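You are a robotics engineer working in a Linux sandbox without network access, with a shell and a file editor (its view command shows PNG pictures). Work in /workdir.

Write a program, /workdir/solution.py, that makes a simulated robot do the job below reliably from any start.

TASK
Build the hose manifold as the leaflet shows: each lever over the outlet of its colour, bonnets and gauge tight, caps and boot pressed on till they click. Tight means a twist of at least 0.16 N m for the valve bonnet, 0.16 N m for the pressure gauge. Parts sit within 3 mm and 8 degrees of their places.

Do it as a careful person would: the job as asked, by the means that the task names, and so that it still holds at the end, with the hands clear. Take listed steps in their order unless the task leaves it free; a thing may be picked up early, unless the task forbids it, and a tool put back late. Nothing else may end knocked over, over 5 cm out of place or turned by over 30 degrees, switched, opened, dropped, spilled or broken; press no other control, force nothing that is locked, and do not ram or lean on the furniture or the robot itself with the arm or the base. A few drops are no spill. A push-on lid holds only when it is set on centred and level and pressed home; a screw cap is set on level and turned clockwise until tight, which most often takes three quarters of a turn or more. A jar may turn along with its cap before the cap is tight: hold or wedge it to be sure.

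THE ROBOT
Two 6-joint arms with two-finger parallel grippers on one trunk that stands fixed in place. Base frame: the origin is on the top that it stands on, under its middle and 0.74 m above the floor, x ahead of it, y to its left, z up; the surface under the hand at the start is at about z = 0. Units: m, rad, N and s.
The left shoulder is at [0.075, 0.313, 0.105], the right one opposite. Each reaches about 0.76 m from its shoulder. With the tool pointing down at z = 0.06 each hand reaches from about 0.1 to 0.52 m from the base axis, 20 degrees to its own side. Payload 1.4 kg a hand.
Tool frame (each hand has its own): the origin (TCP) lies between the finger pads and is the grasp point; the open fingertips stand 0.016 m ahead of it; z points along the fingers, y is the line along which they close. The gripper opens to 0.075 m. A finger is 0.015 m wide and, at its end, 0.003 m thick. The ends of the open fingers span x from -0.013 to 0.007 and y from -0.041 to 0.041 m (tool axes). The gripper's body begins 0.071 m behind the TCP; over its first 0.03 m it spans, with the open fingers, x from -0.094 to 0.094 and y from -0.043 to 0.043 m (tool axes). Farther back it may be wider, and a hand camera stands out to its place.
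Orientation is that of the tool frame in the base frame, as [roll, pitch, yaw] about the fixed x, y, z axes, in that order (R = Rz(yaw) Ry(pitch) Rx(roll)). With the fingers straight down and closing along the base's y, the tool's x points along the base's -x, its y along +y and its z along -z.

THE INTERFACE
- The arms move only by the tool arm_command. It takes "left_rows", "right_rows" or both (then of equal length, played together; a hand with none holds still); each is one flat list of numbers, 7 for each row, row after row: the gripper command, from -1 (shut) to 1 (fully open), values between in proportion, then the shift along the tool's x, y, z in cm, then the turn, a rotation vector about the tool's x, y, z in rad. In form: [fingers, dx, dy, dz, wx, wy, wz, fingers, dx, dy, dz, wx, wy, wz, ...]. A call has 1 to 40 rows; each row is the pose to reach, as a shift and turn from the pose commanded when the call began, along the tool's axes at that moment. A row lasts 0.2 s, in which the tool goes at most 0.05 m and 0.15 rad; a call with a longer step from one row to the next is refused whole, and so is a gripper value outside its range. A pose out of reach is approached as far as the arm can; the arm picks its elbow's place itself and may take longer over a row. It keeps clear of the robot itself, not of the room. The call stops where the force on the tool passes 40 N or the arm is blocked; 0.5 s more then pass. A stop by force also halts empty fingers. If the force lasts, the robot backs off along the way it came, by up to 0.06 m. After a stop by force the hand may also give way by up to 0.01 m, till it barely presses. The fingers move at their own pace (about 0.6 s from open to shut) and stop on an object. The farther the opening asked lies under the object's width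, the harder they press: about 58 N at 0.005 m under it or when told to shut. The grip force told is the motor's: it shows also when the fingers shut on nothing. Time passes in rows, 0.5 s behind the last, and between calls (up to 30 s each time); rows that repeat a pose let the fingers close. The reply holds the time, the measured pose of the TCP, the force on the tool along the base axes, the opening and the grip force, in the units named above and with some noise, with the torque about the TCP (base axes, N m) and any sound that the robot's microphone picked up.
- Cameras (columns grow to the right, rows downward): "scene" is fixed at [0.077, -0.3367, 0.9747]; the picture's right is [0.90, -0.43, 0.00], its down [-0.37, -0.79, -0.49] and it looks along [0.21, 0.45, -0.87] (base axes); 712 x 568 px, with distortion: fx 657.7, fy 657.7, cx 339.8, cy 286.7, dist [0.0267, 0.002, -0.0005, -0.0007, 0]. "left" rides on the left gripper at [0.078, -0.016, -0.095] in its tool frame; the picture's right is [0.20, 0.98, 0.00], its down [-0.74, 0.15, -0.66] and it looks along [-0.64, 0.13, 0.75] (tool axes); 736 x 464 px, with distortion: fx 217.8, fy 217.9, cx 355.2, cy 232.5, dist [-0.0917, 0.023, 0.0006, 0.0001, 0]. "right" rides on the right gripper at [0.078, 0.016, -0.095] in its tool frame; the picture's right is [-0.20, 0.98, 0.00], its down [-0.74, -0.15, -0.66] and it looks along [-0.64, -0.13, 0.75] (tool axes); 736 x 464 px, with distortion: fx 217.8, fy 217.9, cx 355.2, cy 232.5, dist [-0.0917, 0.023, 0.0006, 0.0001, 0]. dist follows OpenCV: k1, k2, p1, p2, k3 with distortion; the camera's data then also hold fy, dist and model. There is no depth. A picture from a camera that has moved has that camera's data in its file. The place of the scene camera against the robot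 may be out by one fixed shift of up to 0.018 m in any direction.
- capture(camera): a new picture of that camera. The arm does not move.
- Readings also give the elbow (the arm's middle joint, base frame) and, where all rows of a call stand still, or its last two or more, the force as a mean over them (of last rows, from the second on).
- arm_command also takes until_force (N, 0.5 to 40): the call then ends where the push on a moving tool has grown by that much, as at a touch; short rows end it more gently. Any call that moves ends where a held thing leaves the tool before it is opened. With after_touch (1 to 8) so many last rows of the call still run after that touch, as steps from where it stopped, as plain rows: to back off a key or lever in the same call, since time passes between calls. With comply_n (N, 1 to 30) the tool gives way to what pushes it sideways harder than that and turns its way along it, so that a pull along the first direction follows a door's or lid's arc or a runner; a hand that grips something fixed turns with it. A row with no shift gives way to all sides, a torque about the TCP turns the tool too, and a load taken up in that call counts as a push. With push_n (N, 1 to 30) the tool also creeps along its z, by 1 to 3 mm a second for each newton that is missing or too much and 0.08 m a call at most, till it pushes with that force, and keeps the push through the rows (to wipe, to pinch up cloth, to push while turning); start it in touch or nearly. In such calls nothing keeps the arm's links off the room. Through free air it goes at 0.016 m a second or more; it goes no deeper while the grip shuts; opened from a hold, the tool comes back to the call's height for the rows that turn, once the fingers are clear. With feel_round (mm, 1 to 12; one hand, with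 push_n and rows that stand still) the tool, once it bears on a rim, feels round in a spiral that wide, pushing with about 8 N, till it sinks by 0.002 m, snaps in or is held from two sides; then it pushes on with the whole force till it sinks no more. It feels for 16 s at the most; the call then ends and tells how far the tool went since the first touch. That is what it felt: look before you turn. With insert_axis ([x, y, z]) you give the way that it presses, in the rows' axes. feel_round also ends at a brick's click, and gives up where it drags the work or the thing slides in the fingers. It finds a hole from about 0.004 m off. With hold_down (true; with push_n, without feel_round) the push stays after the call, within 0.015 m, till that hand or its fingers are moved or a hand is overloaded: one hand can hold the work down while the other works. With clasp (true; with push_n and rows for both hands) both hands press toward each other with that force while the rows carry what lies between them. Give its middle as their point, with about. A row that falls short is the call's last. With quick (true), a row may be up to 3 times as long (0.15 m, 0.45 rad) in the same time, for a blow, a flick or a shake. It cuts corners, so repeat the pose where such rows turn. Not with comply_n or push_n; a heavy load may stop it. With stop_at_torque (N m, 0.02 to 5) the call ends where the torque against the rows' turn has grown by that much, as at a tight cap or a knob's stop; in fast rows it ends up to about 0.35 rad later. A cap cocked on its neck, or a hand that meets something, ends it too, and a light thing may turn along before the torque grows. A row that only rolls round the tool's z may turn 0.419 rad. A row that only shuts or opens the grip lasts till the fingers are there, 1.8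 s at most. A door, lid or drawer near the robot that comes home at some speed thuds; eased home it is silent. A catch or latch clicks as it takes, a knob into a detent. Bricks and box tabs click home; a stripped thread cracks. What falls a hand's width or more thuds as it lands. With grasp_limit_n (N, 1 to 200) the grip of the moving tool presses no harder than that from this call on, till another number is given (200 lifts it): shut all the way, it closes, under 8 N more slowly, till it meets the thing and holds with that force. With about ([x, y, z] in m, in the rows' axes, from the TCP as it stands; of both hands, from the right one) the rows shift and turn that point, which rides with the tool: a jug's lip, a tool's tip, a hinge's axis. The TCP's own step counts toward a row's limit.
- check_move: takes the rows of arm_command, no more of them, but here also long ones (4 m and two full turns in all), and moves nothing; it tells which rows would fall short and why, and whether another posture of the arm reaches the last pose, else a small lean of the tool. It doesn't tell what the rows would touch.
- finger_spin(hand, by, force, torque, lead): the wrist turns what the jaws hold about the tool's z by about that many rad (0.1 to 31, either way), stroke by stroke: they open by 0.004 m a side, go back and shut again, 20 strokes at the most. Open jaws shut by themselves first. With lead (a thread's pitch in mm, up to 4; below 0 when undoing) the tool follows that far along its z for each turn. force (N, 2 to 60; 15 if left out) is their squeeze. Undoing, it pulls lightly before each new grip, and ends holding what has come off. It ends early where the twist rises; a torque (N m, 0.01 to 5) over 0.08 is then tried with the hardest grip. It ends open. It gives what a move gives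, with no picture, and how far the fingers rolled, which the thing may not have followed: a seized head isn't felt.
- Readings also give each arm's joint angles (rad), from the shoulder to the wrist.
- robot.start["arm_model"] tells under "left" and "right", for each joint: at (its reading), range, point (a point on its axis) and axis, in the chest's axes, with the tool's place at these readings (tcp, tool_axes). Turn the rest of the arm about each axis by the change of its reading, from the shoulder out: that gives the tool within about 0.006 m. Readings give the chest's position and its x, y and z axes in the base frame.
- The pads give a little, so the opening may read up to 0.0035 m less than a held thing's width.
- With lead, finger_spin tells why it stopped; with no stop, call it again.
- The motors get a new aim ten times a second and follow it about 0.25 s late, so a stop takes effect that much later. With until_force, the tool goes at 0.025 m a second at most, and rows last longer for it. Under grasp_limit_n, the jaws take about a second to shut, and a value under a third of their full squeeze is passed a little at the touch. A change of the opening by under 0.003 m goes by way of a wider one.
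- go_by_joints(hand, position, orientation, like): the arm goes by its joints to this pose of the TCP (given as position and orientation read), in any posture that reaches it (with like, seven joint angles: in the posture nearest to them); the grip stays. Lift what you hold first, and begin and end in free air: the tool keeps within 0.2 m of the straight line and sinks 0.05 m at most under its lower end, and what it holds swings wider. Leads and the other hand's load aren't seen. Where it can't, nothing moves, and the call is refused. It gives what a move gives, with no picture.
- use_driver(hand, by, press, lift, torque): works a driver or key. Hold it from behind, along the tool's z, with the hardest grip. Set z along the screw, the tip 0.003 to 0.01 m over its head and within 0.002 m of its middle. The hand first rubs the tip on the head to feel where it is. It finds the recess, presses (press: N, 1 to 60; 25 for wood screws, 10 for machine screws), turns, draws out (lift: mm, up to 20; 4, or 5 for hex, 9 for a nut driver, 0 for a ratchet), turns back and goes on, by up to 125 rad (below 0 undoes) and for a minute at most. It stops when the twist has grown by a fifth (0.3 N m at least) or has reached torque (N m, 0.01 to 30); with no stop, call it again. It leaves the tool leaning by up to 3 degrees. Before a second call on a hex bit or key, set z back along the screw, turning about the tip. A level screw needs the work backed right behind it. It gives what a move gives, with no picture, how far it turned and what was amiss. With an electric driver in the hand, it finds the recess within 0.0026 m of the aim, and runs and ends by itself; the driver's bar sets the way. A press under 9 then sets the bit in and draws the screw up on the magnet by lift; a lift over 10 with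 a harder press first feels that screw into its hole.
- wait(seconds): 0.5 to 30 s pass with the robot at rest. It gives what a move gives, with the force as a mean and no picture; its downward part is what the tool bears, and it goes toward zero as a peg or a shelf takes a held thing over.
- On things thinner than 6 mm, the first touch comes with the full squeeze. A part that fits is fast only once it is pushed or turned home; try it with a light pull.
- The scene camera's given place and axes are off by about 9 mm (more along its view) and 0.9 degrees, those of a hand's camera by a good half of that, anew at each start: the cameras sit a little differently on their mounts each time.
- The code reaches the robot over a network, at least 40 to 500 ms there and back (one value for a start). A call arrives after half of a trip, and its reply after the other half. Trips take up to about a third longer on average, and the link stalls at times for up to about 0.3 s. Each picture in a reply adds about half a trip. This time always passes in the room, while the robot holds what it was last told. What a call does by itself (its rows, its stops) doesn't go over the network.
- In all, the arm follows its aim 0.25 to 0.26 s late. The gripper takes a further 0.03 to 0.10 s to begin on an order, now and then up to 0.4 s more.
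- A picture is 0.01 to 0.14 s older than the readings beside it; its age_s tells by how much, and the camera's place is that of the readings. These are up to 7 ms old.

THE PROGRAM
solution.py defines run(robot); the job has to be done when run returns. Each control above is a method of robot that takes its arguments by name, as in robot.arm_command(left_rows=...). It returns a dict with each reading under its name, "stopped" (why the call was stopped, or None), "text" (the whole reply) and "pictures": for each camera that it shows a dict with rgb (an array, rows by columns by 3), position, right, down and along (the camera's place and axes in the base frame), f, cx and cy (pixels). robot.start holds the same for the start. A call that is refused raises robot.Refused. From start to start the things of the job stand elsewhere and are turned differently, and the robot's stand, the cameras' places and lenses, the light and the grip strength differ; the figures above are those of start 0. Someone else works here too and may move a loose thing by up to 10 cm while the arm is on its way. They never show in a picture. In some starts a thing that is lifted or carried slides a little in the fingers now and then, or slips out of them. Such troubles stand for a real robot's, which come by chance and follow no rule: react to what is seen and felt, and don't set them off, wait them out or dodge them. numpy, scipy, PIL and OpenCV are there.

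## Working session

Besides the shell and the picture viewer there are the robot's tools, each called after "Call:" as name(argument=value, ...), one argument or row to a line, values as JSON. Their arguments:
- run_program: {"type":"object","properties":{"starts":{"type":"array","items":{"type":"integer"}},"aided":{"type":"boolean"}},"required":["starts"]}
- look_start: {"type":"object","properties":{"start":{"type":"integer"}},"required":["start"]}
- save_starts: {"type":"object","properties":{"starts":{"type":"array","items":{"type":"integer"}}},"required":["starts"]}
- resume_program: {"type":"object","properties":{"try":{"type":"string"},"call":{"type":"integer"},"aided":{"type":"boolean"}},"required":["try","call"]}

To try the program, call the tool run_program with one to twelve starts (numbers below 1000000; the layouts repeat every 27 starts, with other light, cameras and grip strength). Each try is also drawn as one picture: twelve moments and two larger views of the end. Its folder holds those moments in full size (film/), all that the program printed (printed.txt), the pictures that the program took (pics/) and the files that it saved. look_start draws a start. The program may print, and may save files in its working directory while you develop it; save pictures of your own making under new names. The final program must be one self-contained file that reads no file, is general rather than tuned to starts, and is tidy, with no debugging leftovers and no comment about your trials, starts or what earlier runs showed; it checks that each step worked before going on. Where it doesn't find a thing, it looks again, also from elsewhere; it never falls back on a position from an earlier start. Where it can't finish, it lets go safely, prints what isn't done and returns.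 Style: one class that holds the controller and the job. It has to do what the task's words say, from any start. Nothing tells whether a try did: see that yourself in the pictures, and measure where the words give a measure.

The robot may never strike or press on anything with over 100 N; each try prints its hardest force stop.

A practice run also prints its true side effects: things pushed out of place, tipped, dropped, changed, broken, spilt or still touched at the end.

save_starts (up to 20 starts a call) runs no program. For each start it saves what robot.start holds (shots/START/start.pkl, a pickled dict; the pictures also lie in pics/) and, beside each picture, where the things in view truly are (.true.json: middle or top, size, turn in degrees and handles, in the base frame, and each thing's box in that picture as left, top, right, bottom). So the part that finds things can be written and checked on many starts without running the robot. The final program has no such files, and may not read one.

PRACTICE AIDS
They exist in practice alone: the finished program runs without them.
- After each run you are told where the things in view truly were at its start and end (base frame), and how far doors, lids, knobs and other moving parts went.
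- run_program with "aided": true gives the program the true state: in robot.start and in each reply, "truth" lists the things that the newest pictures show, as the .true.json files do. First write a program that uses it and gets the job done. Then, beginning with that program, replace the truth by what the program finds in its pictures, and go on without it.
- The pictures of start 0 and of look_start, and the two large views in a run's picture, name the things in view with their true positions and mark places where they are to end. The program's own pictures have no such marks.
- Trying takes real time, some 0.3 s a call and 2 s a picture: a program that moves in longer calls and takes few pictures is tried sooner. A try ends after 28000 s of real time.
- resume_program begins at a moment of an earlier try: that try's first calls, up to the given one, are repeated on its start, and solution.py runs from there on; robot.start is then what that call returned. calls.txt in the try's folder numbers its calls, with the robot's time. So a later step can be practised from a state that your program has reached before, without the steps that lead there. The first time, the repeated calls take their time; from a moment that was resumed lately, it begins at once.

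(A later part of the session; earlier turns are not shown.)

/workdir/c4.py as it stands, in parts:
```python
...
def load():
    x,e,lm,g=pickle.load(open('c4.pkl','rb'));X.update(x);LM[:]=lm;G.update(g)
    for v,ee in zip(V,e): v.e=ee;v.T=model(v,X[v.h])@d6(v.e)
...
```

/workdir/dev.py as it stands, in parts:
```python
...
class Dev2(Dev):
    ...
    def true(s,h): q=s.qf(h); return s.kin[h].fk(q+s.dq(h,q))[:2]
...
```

View /workdir/v/a.png

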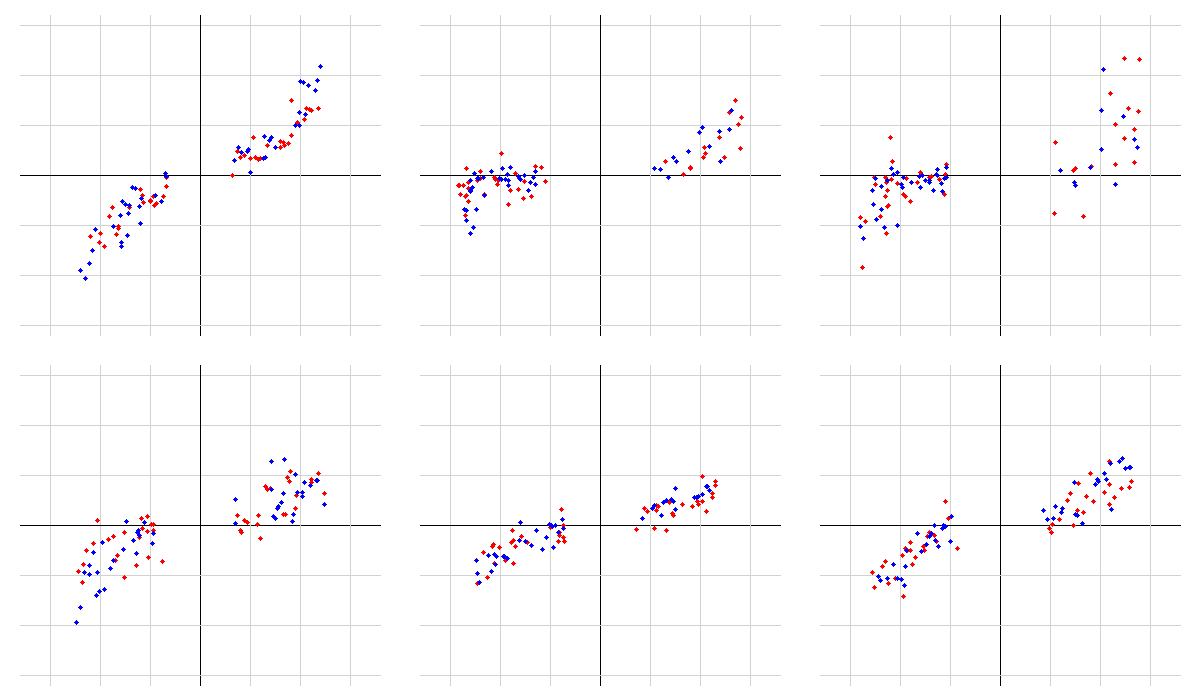

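```bash
cd /workdir; ls; wc -l *.py; cat kin.py; cat dev.py
```

```text
__pycache__
c1.py
c2.pkl
c2.py
c3.py
c4.pkl
c4.py
c5.py
c6.pkl
c6.py
dev.py
f1.py
k1.py
k2.py
kin.py
mont.py
ortho.py
pics
runs
sh.py
shots
solution.py
start0
v
vis0.py
    6 c1.py
   43 c2.py
   29 c3.py
   92 c4.py
   11 c5.py
   17 c6.py
  108 dev.py
   11 f1.py
   15 k1.py
    6 k2.py
   39 kin.py
    9 mont.py
   20 ortho.py
    5 sh.py
   25 solution.py
  103 vis0.py
  539 total
import numpy as np, pickle
from scipy.spatial.transform import Rotation as Rot
IDX=[0,1,3,4,5,6]
class Kin:
    def __init__(s,m,chest):
        s.q0=np.array(m['at'])[IDX]; s.rng=np.array(m['range'])[IDX]
        s.P=np.array(m['point'])[IDX]+chest; s.A=np.array(m['axis'])[IDX]; s.A/=np.linalg.norm(s.A,axis=1)[:,None]
        s.p=np.array(m['tcp'])+chest; s.R=Rot.from_matrix(np.array(m['tool_axes']).T).as_matrix()
    def fk(s,q):
        R=np.eye(3);t=np.zeros(3);Ps=[];As=[]
        for i in range(6):
            Ps.append(R@s.P[i]+t);As.append(R@s.A[i])
            Ri=Rot.from_rotvec(s.A[i]*(q[i]-s.q0[i])).as_matrix()
            t=R@(s.P[i]-Ri@s.P[i])+t;R=R@Ri
        return R@s.p+t,R@s.R,np.array(Ps),np.array(As)
    def ik(s,p,R,q):
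        q=q.copy()
        for it in range(60):
            pp,RR,Ps,As=s.fk(q)
            e=np.r_[p-pp,0.2*Rot.from_matrix(R@RR.T).as_rotvec()]
            if np.linalg.norm(e)<1e-5: break
            J=np.vstack([np.cross(As,pp-Ps).T,0.2*As.T])
            d=J.T@np.linalg.solve(J@J.T+1e-5*np.eye(6),e)
            q=np.clip(q+d*min(1,0.4/np.abs(d).max()),s.rng[:,0],s.rng[:,1])
        return q,np.linalg.norm(e)
if __name__=='__main__':
    s=pickle.load(open('shots/1/start.pkl','rb'))
    np.set_printoptions(precision=4,suppress=True,linewidth=200)
    for h in ('left','right'):
        k=Kin(s['arm_model'][h],np.array(s['chest position']))
        q=np.array([0,0,np.pi/2,0,np.pi/2,0]);print(h,k.rng.T,*k.fk(q),sep='\n')
    k=Kin(s['arm_model']['left'],np.array(s['chest position']))
    D=np.diag([-1,1,-1.])
    for pitch in (0,-5,-10,-20,-30,10):
      print('pitch',pitch)
      for r in np.arange(0.05,0.72,0.05):
        ok=[z for z in np.arange(0,0.4,0.01) if k.ik(np.array([0.06+r,0.3,z]),Rot.from_euler('y',pitch,degrees=True).as_matrix()@D,k.q0)[1]<1e-4]
        print('%.2f:'%r,'%.2f-%.2f'%(min(ok),max(ok)) if ok else None,end='  ')
      print()
import numpy as np, time, pickle, os
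from scipy.spatial.transform import Rotation as Rot
from kin import Kin, IDX
np.set_printoptions(precision=4,suppress=True,linewidth=200)
DOWN=np.diag([-1,1,-1.])
def rv(w): return Rot.from_rotvec(w).as_matrix()
def lg(R): return Rot.from_matrix(R).as_rotvec()
def Rz(a): return rv([0,0,np.radians(a)])
def Ry(a): return rv([0,np.radians(a),0])
BASE={'left':np.array([.06,.3,0]),'right':np.array([.06,-.3,0])}
class Dev:
    def __init__(s,robot,model=None):
        s.r=robot; st=robot.start; s.last=st; s.log=[]
        m=st.get('arm_model') or pickle.load(open('/workdir/shots/1/start.pkl','rb'))['arm_model']
        s.kin={h:Kin(m[h],np.array([0.0001,0,0.1051])) for h in BASE}
        s.cmd={h:list(s.pose(h)) for h in BASE}; s.g={h:1 for h in BASE}
        s.qc={h:s.q(h) for h in BASE}
    def pose(s,h): return np.array(s.last[h+'_position']),Rot.from_euler('xyz',s.last[h+'_orientation']).as_matrix()
    def q(s,h): return np.array(s.last[h+'_joint angles'])[IDX]
    def rows(s,h,poses,g=None,**kw):
        if g is not None: s.g[h]=g
        p0,R0=s.cmd[h]; rows=[]
        for p,R in poses: rows+=[s.g[h],*(R0.T@(p-p0)*100),*lg(R0.T@R)]
        r=s.r.arm_command(**{h+'_rows':[float(x) for x in rows]},**kw)
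        s.last=r; s.cmd[h]=list(poses[-1]); s.qc[h]=s.kin[h].ik(*poses[-1],s.q(h))[0]
        s.log.append(dict(kind='move',h=h,cmd=poses[-1],qc=s.qc[h],r={k:v for k,v in r.items() if k!='pictures'}))
        extra=[l for l in r['text'].split('\n') if not l.startswith(('left_','right_','chest','time')) and 'joints allow' not in l]
        if extra or r['stopped']: print('  !',r['stopped'],extra)
        return r
    def goq(s,h,q,g=None,hold=1):
        q0=s.qc[h]; k=s.kin[h]
        n=1
        while True:
            poses=[s.cmd[h]]+[k.fk(q0+(q-q0)*i/n)[:2] for i in range(1,n+1)]
            if all(np.linalg.norm(a[0]-b[0])<0.045 and np.linalg.norm(lg(a[1].T@b[1]))<0.14 for a,b in zip(poses,poses[1:])): break
            n+=1
        poses=poses[1:]+[poses[-1]]*hold
        for i in range(0,len(poses),20): r=s.rows(h,poses[i:i+20],g)
        return r
    def go(s,h,p,R,g=None):
        q,e=s.kin[h].ik(np.array(p),R,s.qc[h])
        if e>1e-3: print('unreachable',p,e); return
        return s.goq(h,q,g)
    def line(s,h,p,R=None,g=None,step=0.03,hold=1,**kw):
        p0,R0=s.cmd[h]; p=np.array(p,float); R=R0 if R is None else R
        w=lg(R0.T@R); n=int(max(np.linalg.norm(p-p0)/step,np.linalg.norm(w)/0.13))+1
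        return s.rows(h,[(p0+(p-p0)*k/n,R0@rv(w*k/n)) for k in list(range(1,n+1))+[n]*hold],g,**kw)
    def polar(s,h,az,r,z,pitch=0,roll=0):
        return BASE[h]+Rz(az)@np.array([r,0,z]),Rz(az)@Ry(pitch)@Rz(roll)@DOWN
    def at(s,h,p,pitch=0,roll=0):
        d=np.array(p)-BASE[h]; az=np.degrees(np.arctan2(d[1],d[0]))
        return np.array(p,float),Rz(az)@Ry(pitch)@Rz(roll)@DOWN
    def snap(s,h,tag=''):
        r=s.r.capture(camera=h); c=r['pictures'][h]
        s.log.append(dict(kind='pic',h=h,cam=c,tag=tag,qc=s.qc.get(h),r={k:v for k,v in s.last.items() if k!='pictures'},truth=r.get('truth')))
        return c
    def save(s): pickle.dump(s.log,open('log.pkl','wb'))
def pose4(p,R): T=np.eye(4);T[:3,:3]=R;T[:3,3]=p;return T
def grav(k,q):
    p,R,Ps,As=k.fk(q)
    ms=[(1.5,(Ps[1]+Ps[2])/2,2),(1.0,(Ps[2]+Ps[3])/2,3),(0.45,Ps[4],4),(0.4,Ps[5],5),(0.7,p-R[:,2]*0.09,6)]
    return np.array([sum(m*As[i]@np.cross(c-Ps[i],[0,0,-9.81]) for m,c,n in ms if n>i) for i in range(6)])
W=np.array([9,15,15,10,10,12])*1e-3
class Dev2(Dev):
    def __init__(s,robot):
        super().__init__(robot); s.X=pickle.load(open('/workdir/c6.pkl','rb'))[0]; s.out=open('out.txt','w')
    def say(s,*a): print(*a,file=s.out,flush=True)
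    def dq(s,h,q): x=s.X[h]; return x[:6]+x[12:18]*grav(s.kin[h],q)*0.1
    def qf(s,h): return s.kin[h].ik(*s.pose(h),s.q(h))[0]
    def true(s,h): q=s.qf(h); return s.kin[h].fk(q+s.dq(h,q))[:2]
    def qfor(s,h,p,R):
        q,e=s.kin[h].ik(np.array(p),R,s.qc[h]); q=q-s.dq(h,q)
        if e>1e-3: s.say('unreachable',p,e)
        return np.clip(q,s.kin[h].rng[:,0]+.002,s.kin[h].rng[:,1]-.002)
    def tgo(s,h,p,R,g=None): return s.goq(h,s.qfor(h,p,R),g)
    def tline(s,h,p,R,g=None,**kw): return s.line(h,*s.kin[h].fk(s.qfor(h,p,R))[:2],g=g,**kw)
    def qrows(s,h,qs,**kw): return s.rows(h,[s.kin[h].fk(q)[:2] for q in qs],**kw)
    def st(s,h,tag=''):
        p,R=s.true(h); s.say(tag,'t',s.last['time'],'p',(p*1000).round(1),'z',R[:,2].round(3),'lag',((s.qf(h)-s.qc[h])*1000).round(),'F',s.last[h+'_wrist_force'],'M',s.last[h+'_torque'],'w',s.last[h+'_width'],s.last[h+'_gripper_force'],s.last['stopped'],[l for l in s.last['text'].split('\n') if not l.startswith(('left_','right_','chest','time')) and 'joints allow' not in l])
KP=np.array([80,80,80,10,10,10.])
class Dev3(Dev2):
    h='left'
    def tp(s,tip,az,tilt):
        R=Rz(az)@Ry(-tilt)@DOWN; return np.array(tip,float)-R@np.array([-0.001,0,0.016]),R
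    def tip(s): p,R=s.true(s.h); return p+R@np.array([-0.001,0,0.016])
    def s2(s,tag=''):
        h=s.h;p,R=s.true(h);r=s.last
        s.say(tag,'t',r['time'],'tip',(s.tip()*1000).round(1),'az %.1f tilt %.1f lean %.1f'%(np.degrees(np.arctan2(-R[0,1],R[1,1])),np.degrees(np.arccos(-R[2,2])),np.degrees(R[2,1])),'lag',((s.qf(h)-s.qc[h])*1000).round(),'F',r[h+'_wrist_force'],'Mz',r[h+'_torque'][2],'w',r[h+'_width'],r[h+'_gripper_force'])
        ex=[l for l in r['text'].split('\n') if not l.startswith(('left_','right_','chest','time')) and 'joints allow' not in l]
        if ex or r['stopped']: s.say('    ',r['stopped'],ex)
    def fine(s,tip,az,tilt,n=3):
        h=s.h;q=s.qfor(h,*s.tp(tip,az,tilt));b=np.zeros(6)
        for it in range(n):
            err=q-s.qf(h); lag=s.qc[h]-s.qf(h)
            ff=W*np.clip(err/.002,-1,1)*0.9
            if it: ff=np.where((np.sign(err)==np.sign(lag))&(abs(err)>.002),lag,ff)
            s.qrows(h,[q+ff]*2)
    def to(s,tip,az,tilt,g=None,**kw): return s.tline(s.h,*s.tp(tip,az,tilt),g=g,**kw)
    def fly(s,tip,az,tilt,g=None): return s.tgo(s.h,*s.tp(tip,az,tilt),g=g)
    def grip(s,w,**kw): return s.rows(s.h,[tuple(s.cmd[s.h])]*3,g=np.clip(w/0.0375-1,-1,1),**kw)
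    def azim(s,p): v=np.array(p[:2])-BASE[s.h][:2]; return np.degrees(np.arctan2(v[1],v[0]))
    def resync(s):
        h=s.h;r=s.last; s.last=s.r.go_by_joints(hand=h,position=r[h+'_position'],orientation=r[h+'_orientation']); s.cmd[h]=[np.array(r[h+'_position']),Rot.from_euler('xyz',r[h+'_orientation']).as_matrix()]; s.qc[h]=s.kin[h].ik(*s.cmd[h],s.q(h))[0]
    def down(s): return [float(x) for x in s.cmd[s.h][1].T@np.array([0,0,-1.])]
    def feel(s,push,fr):
        r=s.rows(s.h,[tuple(s.cmd[s.h])]*10,push_n=push,insert_axis=s.down(),**({'feel_round':fr} if fr else {})); s.s2('feel'); s.resync(); s.s2('resync')
    def pick(s,xy,z,az,tilt,w,top=0.06,**kw):
        s.fly([*xy,0.135],az,tilt,g=np.clip(w/0.0375-1,-1,1)); s.to([*xy,top],az,tilt); s.fine([*xy,top],az,tilt,1); s.to([*xy,z+.003],az,tilt); s.fine([*xy,z],az,tilt); s.s2('at'); s.snap(s.h,'at'); s.grip(0,**kw); s.s2('gripped'); s.snap(s.h,'gripped')
```

```bash
cd /workdir; cat vis0.py; cat sh.py mont.py; ls shots/0 shots/0/pics; python3 -c "
import json
d=json.load(open('shots/0/pics/000_scene.true.json'))
print(json.dumps(d)[:2500])"
```

```text
import numpy as np, cv2
from scipy.spatial.transform import Rotation as Rot
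def rv(w): return cv2.Rodrigues(np.asarray(w,float))[0]
def lg(R): return Rot.from_matrix(R).as_rotvec()
def unit(v): return v/np.maximum(np.linalg.norm(v,axis=-1,keepdims=True),1e-12)
def pose(p=(0,0,0),R=np.eye(3)):
    T=np.eye(4);T[:3,:3]=R;T[:3,3]=p;return T
def ap(T,P): return P@T[:3,:3].T+T[:3,3]
inv=np.linalg.inv
class View:
    def __init__(s,c):
        s.rgb=np.asarray(c['rgb']); s.f=np.array([c['f'],c.get('fy',c['f'])]); s.c=np.array([c['cx'],c['cy']]); s.k=np.array(c['dist'],float)
        s.T=pose(c['position'],Rot.from_matrix(np.array([c['right'],c['down'],c['along']]).T).as_matrix()); s.T0=s.T.copy()
        s.img=cv2.GaussianBlur(s.rgb.astype(np.float32),(0,0),0.6)
        s.free=np.ones(s.rgb.shape[:2],bool)
    def px(s,P):
        z=np.maximum(P[...,2],1e-3); x=P[...,0]/z;y=P[...,1]/z;k1,k2,p1,p2,k3=s.k
        r=x*x+y*y; g=1+r*(k1+r*(k2+r*k3))
        return np.stack([x*g+2*p1*x*y+p2*(r+2*x*x),y*g+p1*(r+2*y*y)+2*p2*x*y],-1)*s.f+s.c
    def proj(s,P): return s.px(ap(inv(s.T),np.asarray(P,float)))
    def rays(s,uv):
        K=np.array([[s.f[0],0,s.c[0]],[0,s.f[1],s.c[1]],[0,0,1]])
        xy=cv2.undistortPointsIter(np.asarray(uv,float).reshape(-1,1,2),K,s.k,None,None,(3,30,1e-8)).reshape(-1,2)
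        return np.c_[xy,np.ones(len(xy))]
    def onplane(s,uv,z):
        d=s.rays(uv)@s.T[:3,:3].T
        return s.T[:3,3]+d*((z-s.T[2,3])/d[:,2])[:,None]
def tube(r,z0,z1,hole=0,at=(0,0,0),R=np.eye(3),skip=''): return dict(k='t',r=r,z0=z0,z1=z1,h=hole,T=pose(at,R),skip=skip)
def box(hx,hy,z0,z1,hole=None,at=(0,0,0),R=np.eye(3),skip=''): return dict(k='b',r=(hx,hy),z0=z0,z1=z1,h=hole,T=pose(at,R),skip=skip)
def span(kind,r,P,D):
    if kind=='t':
        a=np.maximum((D[:,:2]**2).sum(1),1e-12);b=(P[:,:2]*D[:,:2]).sum(1);c=(P[:,:2]**2).sum(1)-r*r
        q=np.sqrt(np.maximum(b*b-a*c,0));return (-b-q)/a,(-b+q)/a
    d=np.where(abs(D[:,:2])<1e-9,1e-9,D[:,:2]);t0=(-r-P[:,:2])/d;t1=(r-P[:,:2])/d
    return np.minimum(t0,t1).max(1),np.maximum(t0,t1).min(1)
def hidden(solids,P,eye):
    out=np.zeros(len(P),bool);e=1e-4
    for s in solids:
        Ti=inv(s['T']);p=ap(Ti,P);D=ap(Ti,eye)-p;L=np.linalg.norm(D,axis=1);D=D/L[:,None]
        dz=np.where(abs(D[:,2])<1e-9,1e-9,D[:,2]);t0=(s['z0']+e-p[:,2])/dz;t1=(s['z1']-e-p[:,2])/dz
        a,b=span(s['k'],np.array(s['r'])-e,p,D)
        a=np.maximum(np.maximum(a,np.minimum(t0,t1)),0);b=np.minimum(np.minimum(b,np.maximum(t0,t1)),L)
        n=b-a
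        if s['h']:
            c,d=span(s['k'],np.array(s['h'])+e,p,D);n=n-np.maximum(np.minimum(b,d)-np.maximum(a,c),0)
        out|=n>1e-4
    return out
def edges(solids,eye,step=0.002):
    Ps=[];Ts=[]
    for s in solids:
        e=ap(inv(s['T']),eye);P=[];T=[]
        def seg(a,b):
            a=np.array(a,float);b=np.array(b,float);n=max(2,int(np.linalg.norm(b-a)/step))
            P.append(a+(b-a)*((np.arange(n)+.5)/n)[:,None]);T.append(np.tile(unit(b-a),(n,1)))
        for r,tag in ((s['r'],'TB'),(s['h'],'tb')):
            if not r: continue
            for z,t in ((s['z1'],tag[0]),(s['z0'],tag[1])):
                if t in s['skip']: continue
                if s['k']=='t':
                    n=s.get('n',max(12,int(2*np.pi*r/step)));a=np.arange(n)*2*np.pi/n
                    P.append(np.c_[r*np.cos(a),r*np.sin(a),z+0*a]);T.append(np.c_[-np.sin(a),np.cos(a),0*a])
                else:
                    c=[(r[0],r[1],z),(-r[0],r[1],z),(-r[0],-r[1],z),(r[0],-r[1],z)]
                    for i in range(4): seg(c[i-1],c[i])
        if 'S' not in s['skip']:
            r=s['r']
            if s['k']=='t':
                d=np.hypot(e[0],e[1])
                c=[(r*np.cos(a),r*np.sin(a)) for a in np.arctan2(e[1],e[0])+np.array([1,-1])*np.arccos(r/d)] if d>r*1.05 else []
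            else: c=[(i*r[0],j*r[1]) for i in (1,-1) for j in (1,-1)]
            for x,y in c: seg((x,y,s['z0']),(x,y,s['z1']))
        if P: Ps.append(ap(s['T'],np.vstack(P)));Ts.append(np.vstack(T)@s['T'][:3,:3].T)
    P=np.vstack(Ps);T=np.vstack(Ts);v=~hidden(solids,P,eye)
    return P[v],T[v]
def outline(v,solids,T,step=0.002):
    C=inv(v.T)@T;P,D=edges(solids,inv(C)[:3,3],step)
    uv=v.px(ap(C,P));t=unit(v.px(ap(C,P+D*1e-4))-uv);n=np.c_[t[:,1],-t[:,0]]
    H,W=v.free.shape;ok=(uv[:,0]>3)&(uv[:,0]<W-4)&(uv[:,1]>3)&(uv[:,1]<H-4)&(ap(C,P)[:,2]>0.02)
    ok[ok]=v.free[uv[ok,1].astype(int),uv[ok,0].astype(int)]
    return P[ok],uv[ok],n[ok]
def measure(v,uv,n,w):
    s=np.arange(-w-1,w+1.01,0.5);q=(uv[:,None]+n[:,None]*s[None,:,None]).astype(np.float32)
    I=cv2.remap(v.img,q[...,0],q[...,1],cv2.INTER_LINEAR,borderMode=cv2.BORDER_REPLICATE)
    g=np.linalg.norm(I[:,2:]-I[:,:-2],axis=2);s=s[1:-1]
    pk=(g[:,1:-1]>=g[:,:-2])&(g[:,1:-1]>g[:,2:])
    sc=pk*np.sqrt(g[:,1:-1])*np.exp(-0.5*(s[1:-1]/w)**2)
    i=sc.argmax(1)+1;r=np.arange(len(uv));a,b,c=g[r,i-1],g[r,i],g[r,i+1]
    d=s[i]+0.25*(a-c)/np.minimum(a-2*b+c,-1e-6)
    return np.clip(d,-w-1,w+1),np.where(pk.any(1),np.clip((b-4)/16,0,1),0)
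def shift(v,uv,n,w):
    if not hasattr(v,'gx'): v.gx=cv2.Sobel(v.img,-1,1,0)/8;v.gy=cv2.Sobel(v.img,-1,0,1)/8
    H,W=v.free.shape;o=np.arange(-w,w+1);S=np.zeros((len(o),len(o)))
    for (x,y),m in zip(np.round(uv).astype(int),n):
        ix=np.ix_(np.clip(y+o,0,H-1),np.clip(x+o,0,W-1));gx=v.gx[ix];gy=v.gy[ix]
        a=np.linalg.norm(gx*m[0]+gy*m[1],axis=2);b=np.linalg.norm(gx*m[1]-gy*m[0],axis=2)
        S+=np.clip((a-b)/(a+8),0,1)
    i,j=np.unravel_index(S.argmax(),S.shape);return np.array([o[j],o[i]]),S.max()/len(uv)
def draw(v,items,sc=1,roi=None):
    im=cv2.resize(v.rgb,None,fx=sc,fy=sc,interpolation=cv2.INTER_CUBIC)
    for solids,T in items:
        for p in outline(v,solids,T)[1]: cv2.circle(im,tuple(np.round(((p+.5)*sc-.5)*16).astype(int)),8,(255,0,255),-1,cv2.LINE_AA,4)
    if roi is not None: x,y,w,h=roi; x=max(x,0);y=max(y,0); im=im[int(y*sc):int((y+h)*sc),int(x*sc):int((x+w)*sc)]
    return im
from mont import *
import glob
r=sorted(glob.glob('runs/*'))[-1][5:] if sys.argv[1]=='-' else sys.argv[1]
P=pics(r); k=eval(sys.argv[2]) if len(sys.argv)>2 else range(len(P))
mont([P[i]['cam']['rgb'][90:310,250:470] for i in k],'v/a.png',5,[f"{i} {P[i]['tag']}" for i in k],1.35)
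import cv2,numpy as np,pickle,sys
def pics(run): return [e for e in pickle.load(open(f'runs/{run}/log.pkl','rb')) if e['kind']=='pic']
def mont(ims,out,cols=2,labels=None,scale=1):
    ims=[cv2.resize(np.ascontiguousarray(i[...,::-1]),None,fx=scale,fy=scale,interpolation=cv2.INTER_CUBIC if scale>1 else cv2.INTER_AREA) for i in ims]
    H=max(i.shape[0] for i in ims);W=max(i.shape[1] for i in ims)
    ims=[cv2.copyMakeBorder(i,0,H-i.shape[0],0,W-i.shape[1],0) for i in ims]
    for k,i in enumerate(ims): cv2.putText(i,str(labels[k] if labels else k),(4,16),0,0.55,(0,255,255),1 if W<400 else 2)
    ims+=[ims[0]*0]*(-len(ims)%cols)
    cv2.imwrite(out,np.vstack([np.hstack(ims[k:k+cols]) for k in range(0,len(ims),cols)]))
shots/0:
pics
start.pkl

shots/0/pics:
000_left.json
000_left.png
000_left.true.json
000_right.json
000_right.png
000_right.true.json
000_scene.json
000_scene.png
000_scene.true.json
{"time_s": 0.0, "things": [{"name": "manifold body", "centre": [0.476, 0.174, 0.04], "size": [0.25, 0.208, 0.08], "yaw": -87.0, "tilt": 0, "foot_top_z": [0.0, 0.08], "box": [348, 168, 502, 313]}, {"name": "valve plug", "centre": [0.176, 0.573, 0.052], "size": [0.032, 0.032, 0.104], "yaw": 69.0, "tilt": 0, "foot_top_z": [0.0, 0.104], "box": [179, 104, 201, 151]}, {"name": "gland ring", "centre": [0.437, 0.579, 0.007], "size": [0.032, 0.032, 0.014], "yaw": 124.0, "tilt": 0, "foot_top_z": [0.0, 0.014], "box": [307, 90, 324, 106]}, {"name": "spacer collar", "centre": [0.436, -0.189, 0.005], "size": [0.027, 0.027, 0.009], "yaw": -149.0, "tilt": 0, "foot_top_z": [0.0, 0.009], "box": [517, 432, 537, 451]}, {"name": "valve lever", "centre": [0.222, -0.122, 0.008], "size": [0.023, 0.102, 0.016], "yaw": -69.0, "tilt": 0, "foot_top_z": [0.0, 0.016], "box": [349, 431, 406, 491]}, {"name": "valve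 plug", "centre": [0.251, 0.652, 0.052], "size": [0.032, 0.032, 0.104], "yaw": -1.0, "tilt": 0, "foot_top_z": [0.0, 0.104], "box": [203, 63, 216, 111]}, {"name": "gland ring", "centre": [0.318, 0.483, 0.007], "size": [0.032, 0.032, 0.014], "yaw": 70.0, "tilt": 0, "foot_top_z": [0.0, 0.014], "box": [270, 142, 288, 159]}, {"name": "spacer collar", "centre": [0.248, -0.268, 0.005], "size": [0.027, 0.027, 0.009], "yaw": -165.0, "tilt": 0, "foot_top_z": [0.0, 0.009]}, {"name": "valve lever", "centre": [0.521, -0.196, 0.008], "size": [0.023, 0.102, 0.016], "yaw": 142.0, "tilt": 0, "foot_top_z": [0.0, 0.016], "box": [568, 388, 587, 438]}, {"name": "valve plug", "centre": [0.598, 0.52, 0.052], "size": [0.032, 0.032, 0.104], "yaw": -126.0, "tilt": 0, "foot_top_z": [0.0, 0.104], "box": [393, 53, 410, 100]}, {"name": "gland ring", "centre": [0.548, 0.399, 0.007], "size": [0.032, 0.032, 0.014], "yaw": 88.0, "tilt": 0, "foot_top_z": [0.0, 0.014], "box": [398, 133, 415, 150]}, {"name": "spacer collar", "centre": [0.222, -0.209, 0.005], "size": [0.027, 0.027, 0.009], "yaw": 43.0, "tilt": 0, "foot_top_z": [0.0, 0.009], "box": [395, 508, 414, 529]}, {"name": "valve lever", "centre": [0.358, -0.106, 0.008], "size": [0.023, 0.102, 0.016], "yaw": 10.0, "tilt": 0, "foot_top_z": [0.0, 0.016], "box": [425, 381, 480, 444]}, {"name": "valve bonnet", "centre": [0.24, 0.378, 0.011], "size": [0.052, 0.052, 0.022], "yaw": 92.0, "tilt": 0, "foot_top_z": [0.0, 0.022], "box": [245, 190, 275, 220]}, {"name": "stem cap", "centre": [0.226, 0.185, 0.007], "size": [0.019, 0.019, 0.013], "yaw": -16.0, "tilt": 0, "f
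```

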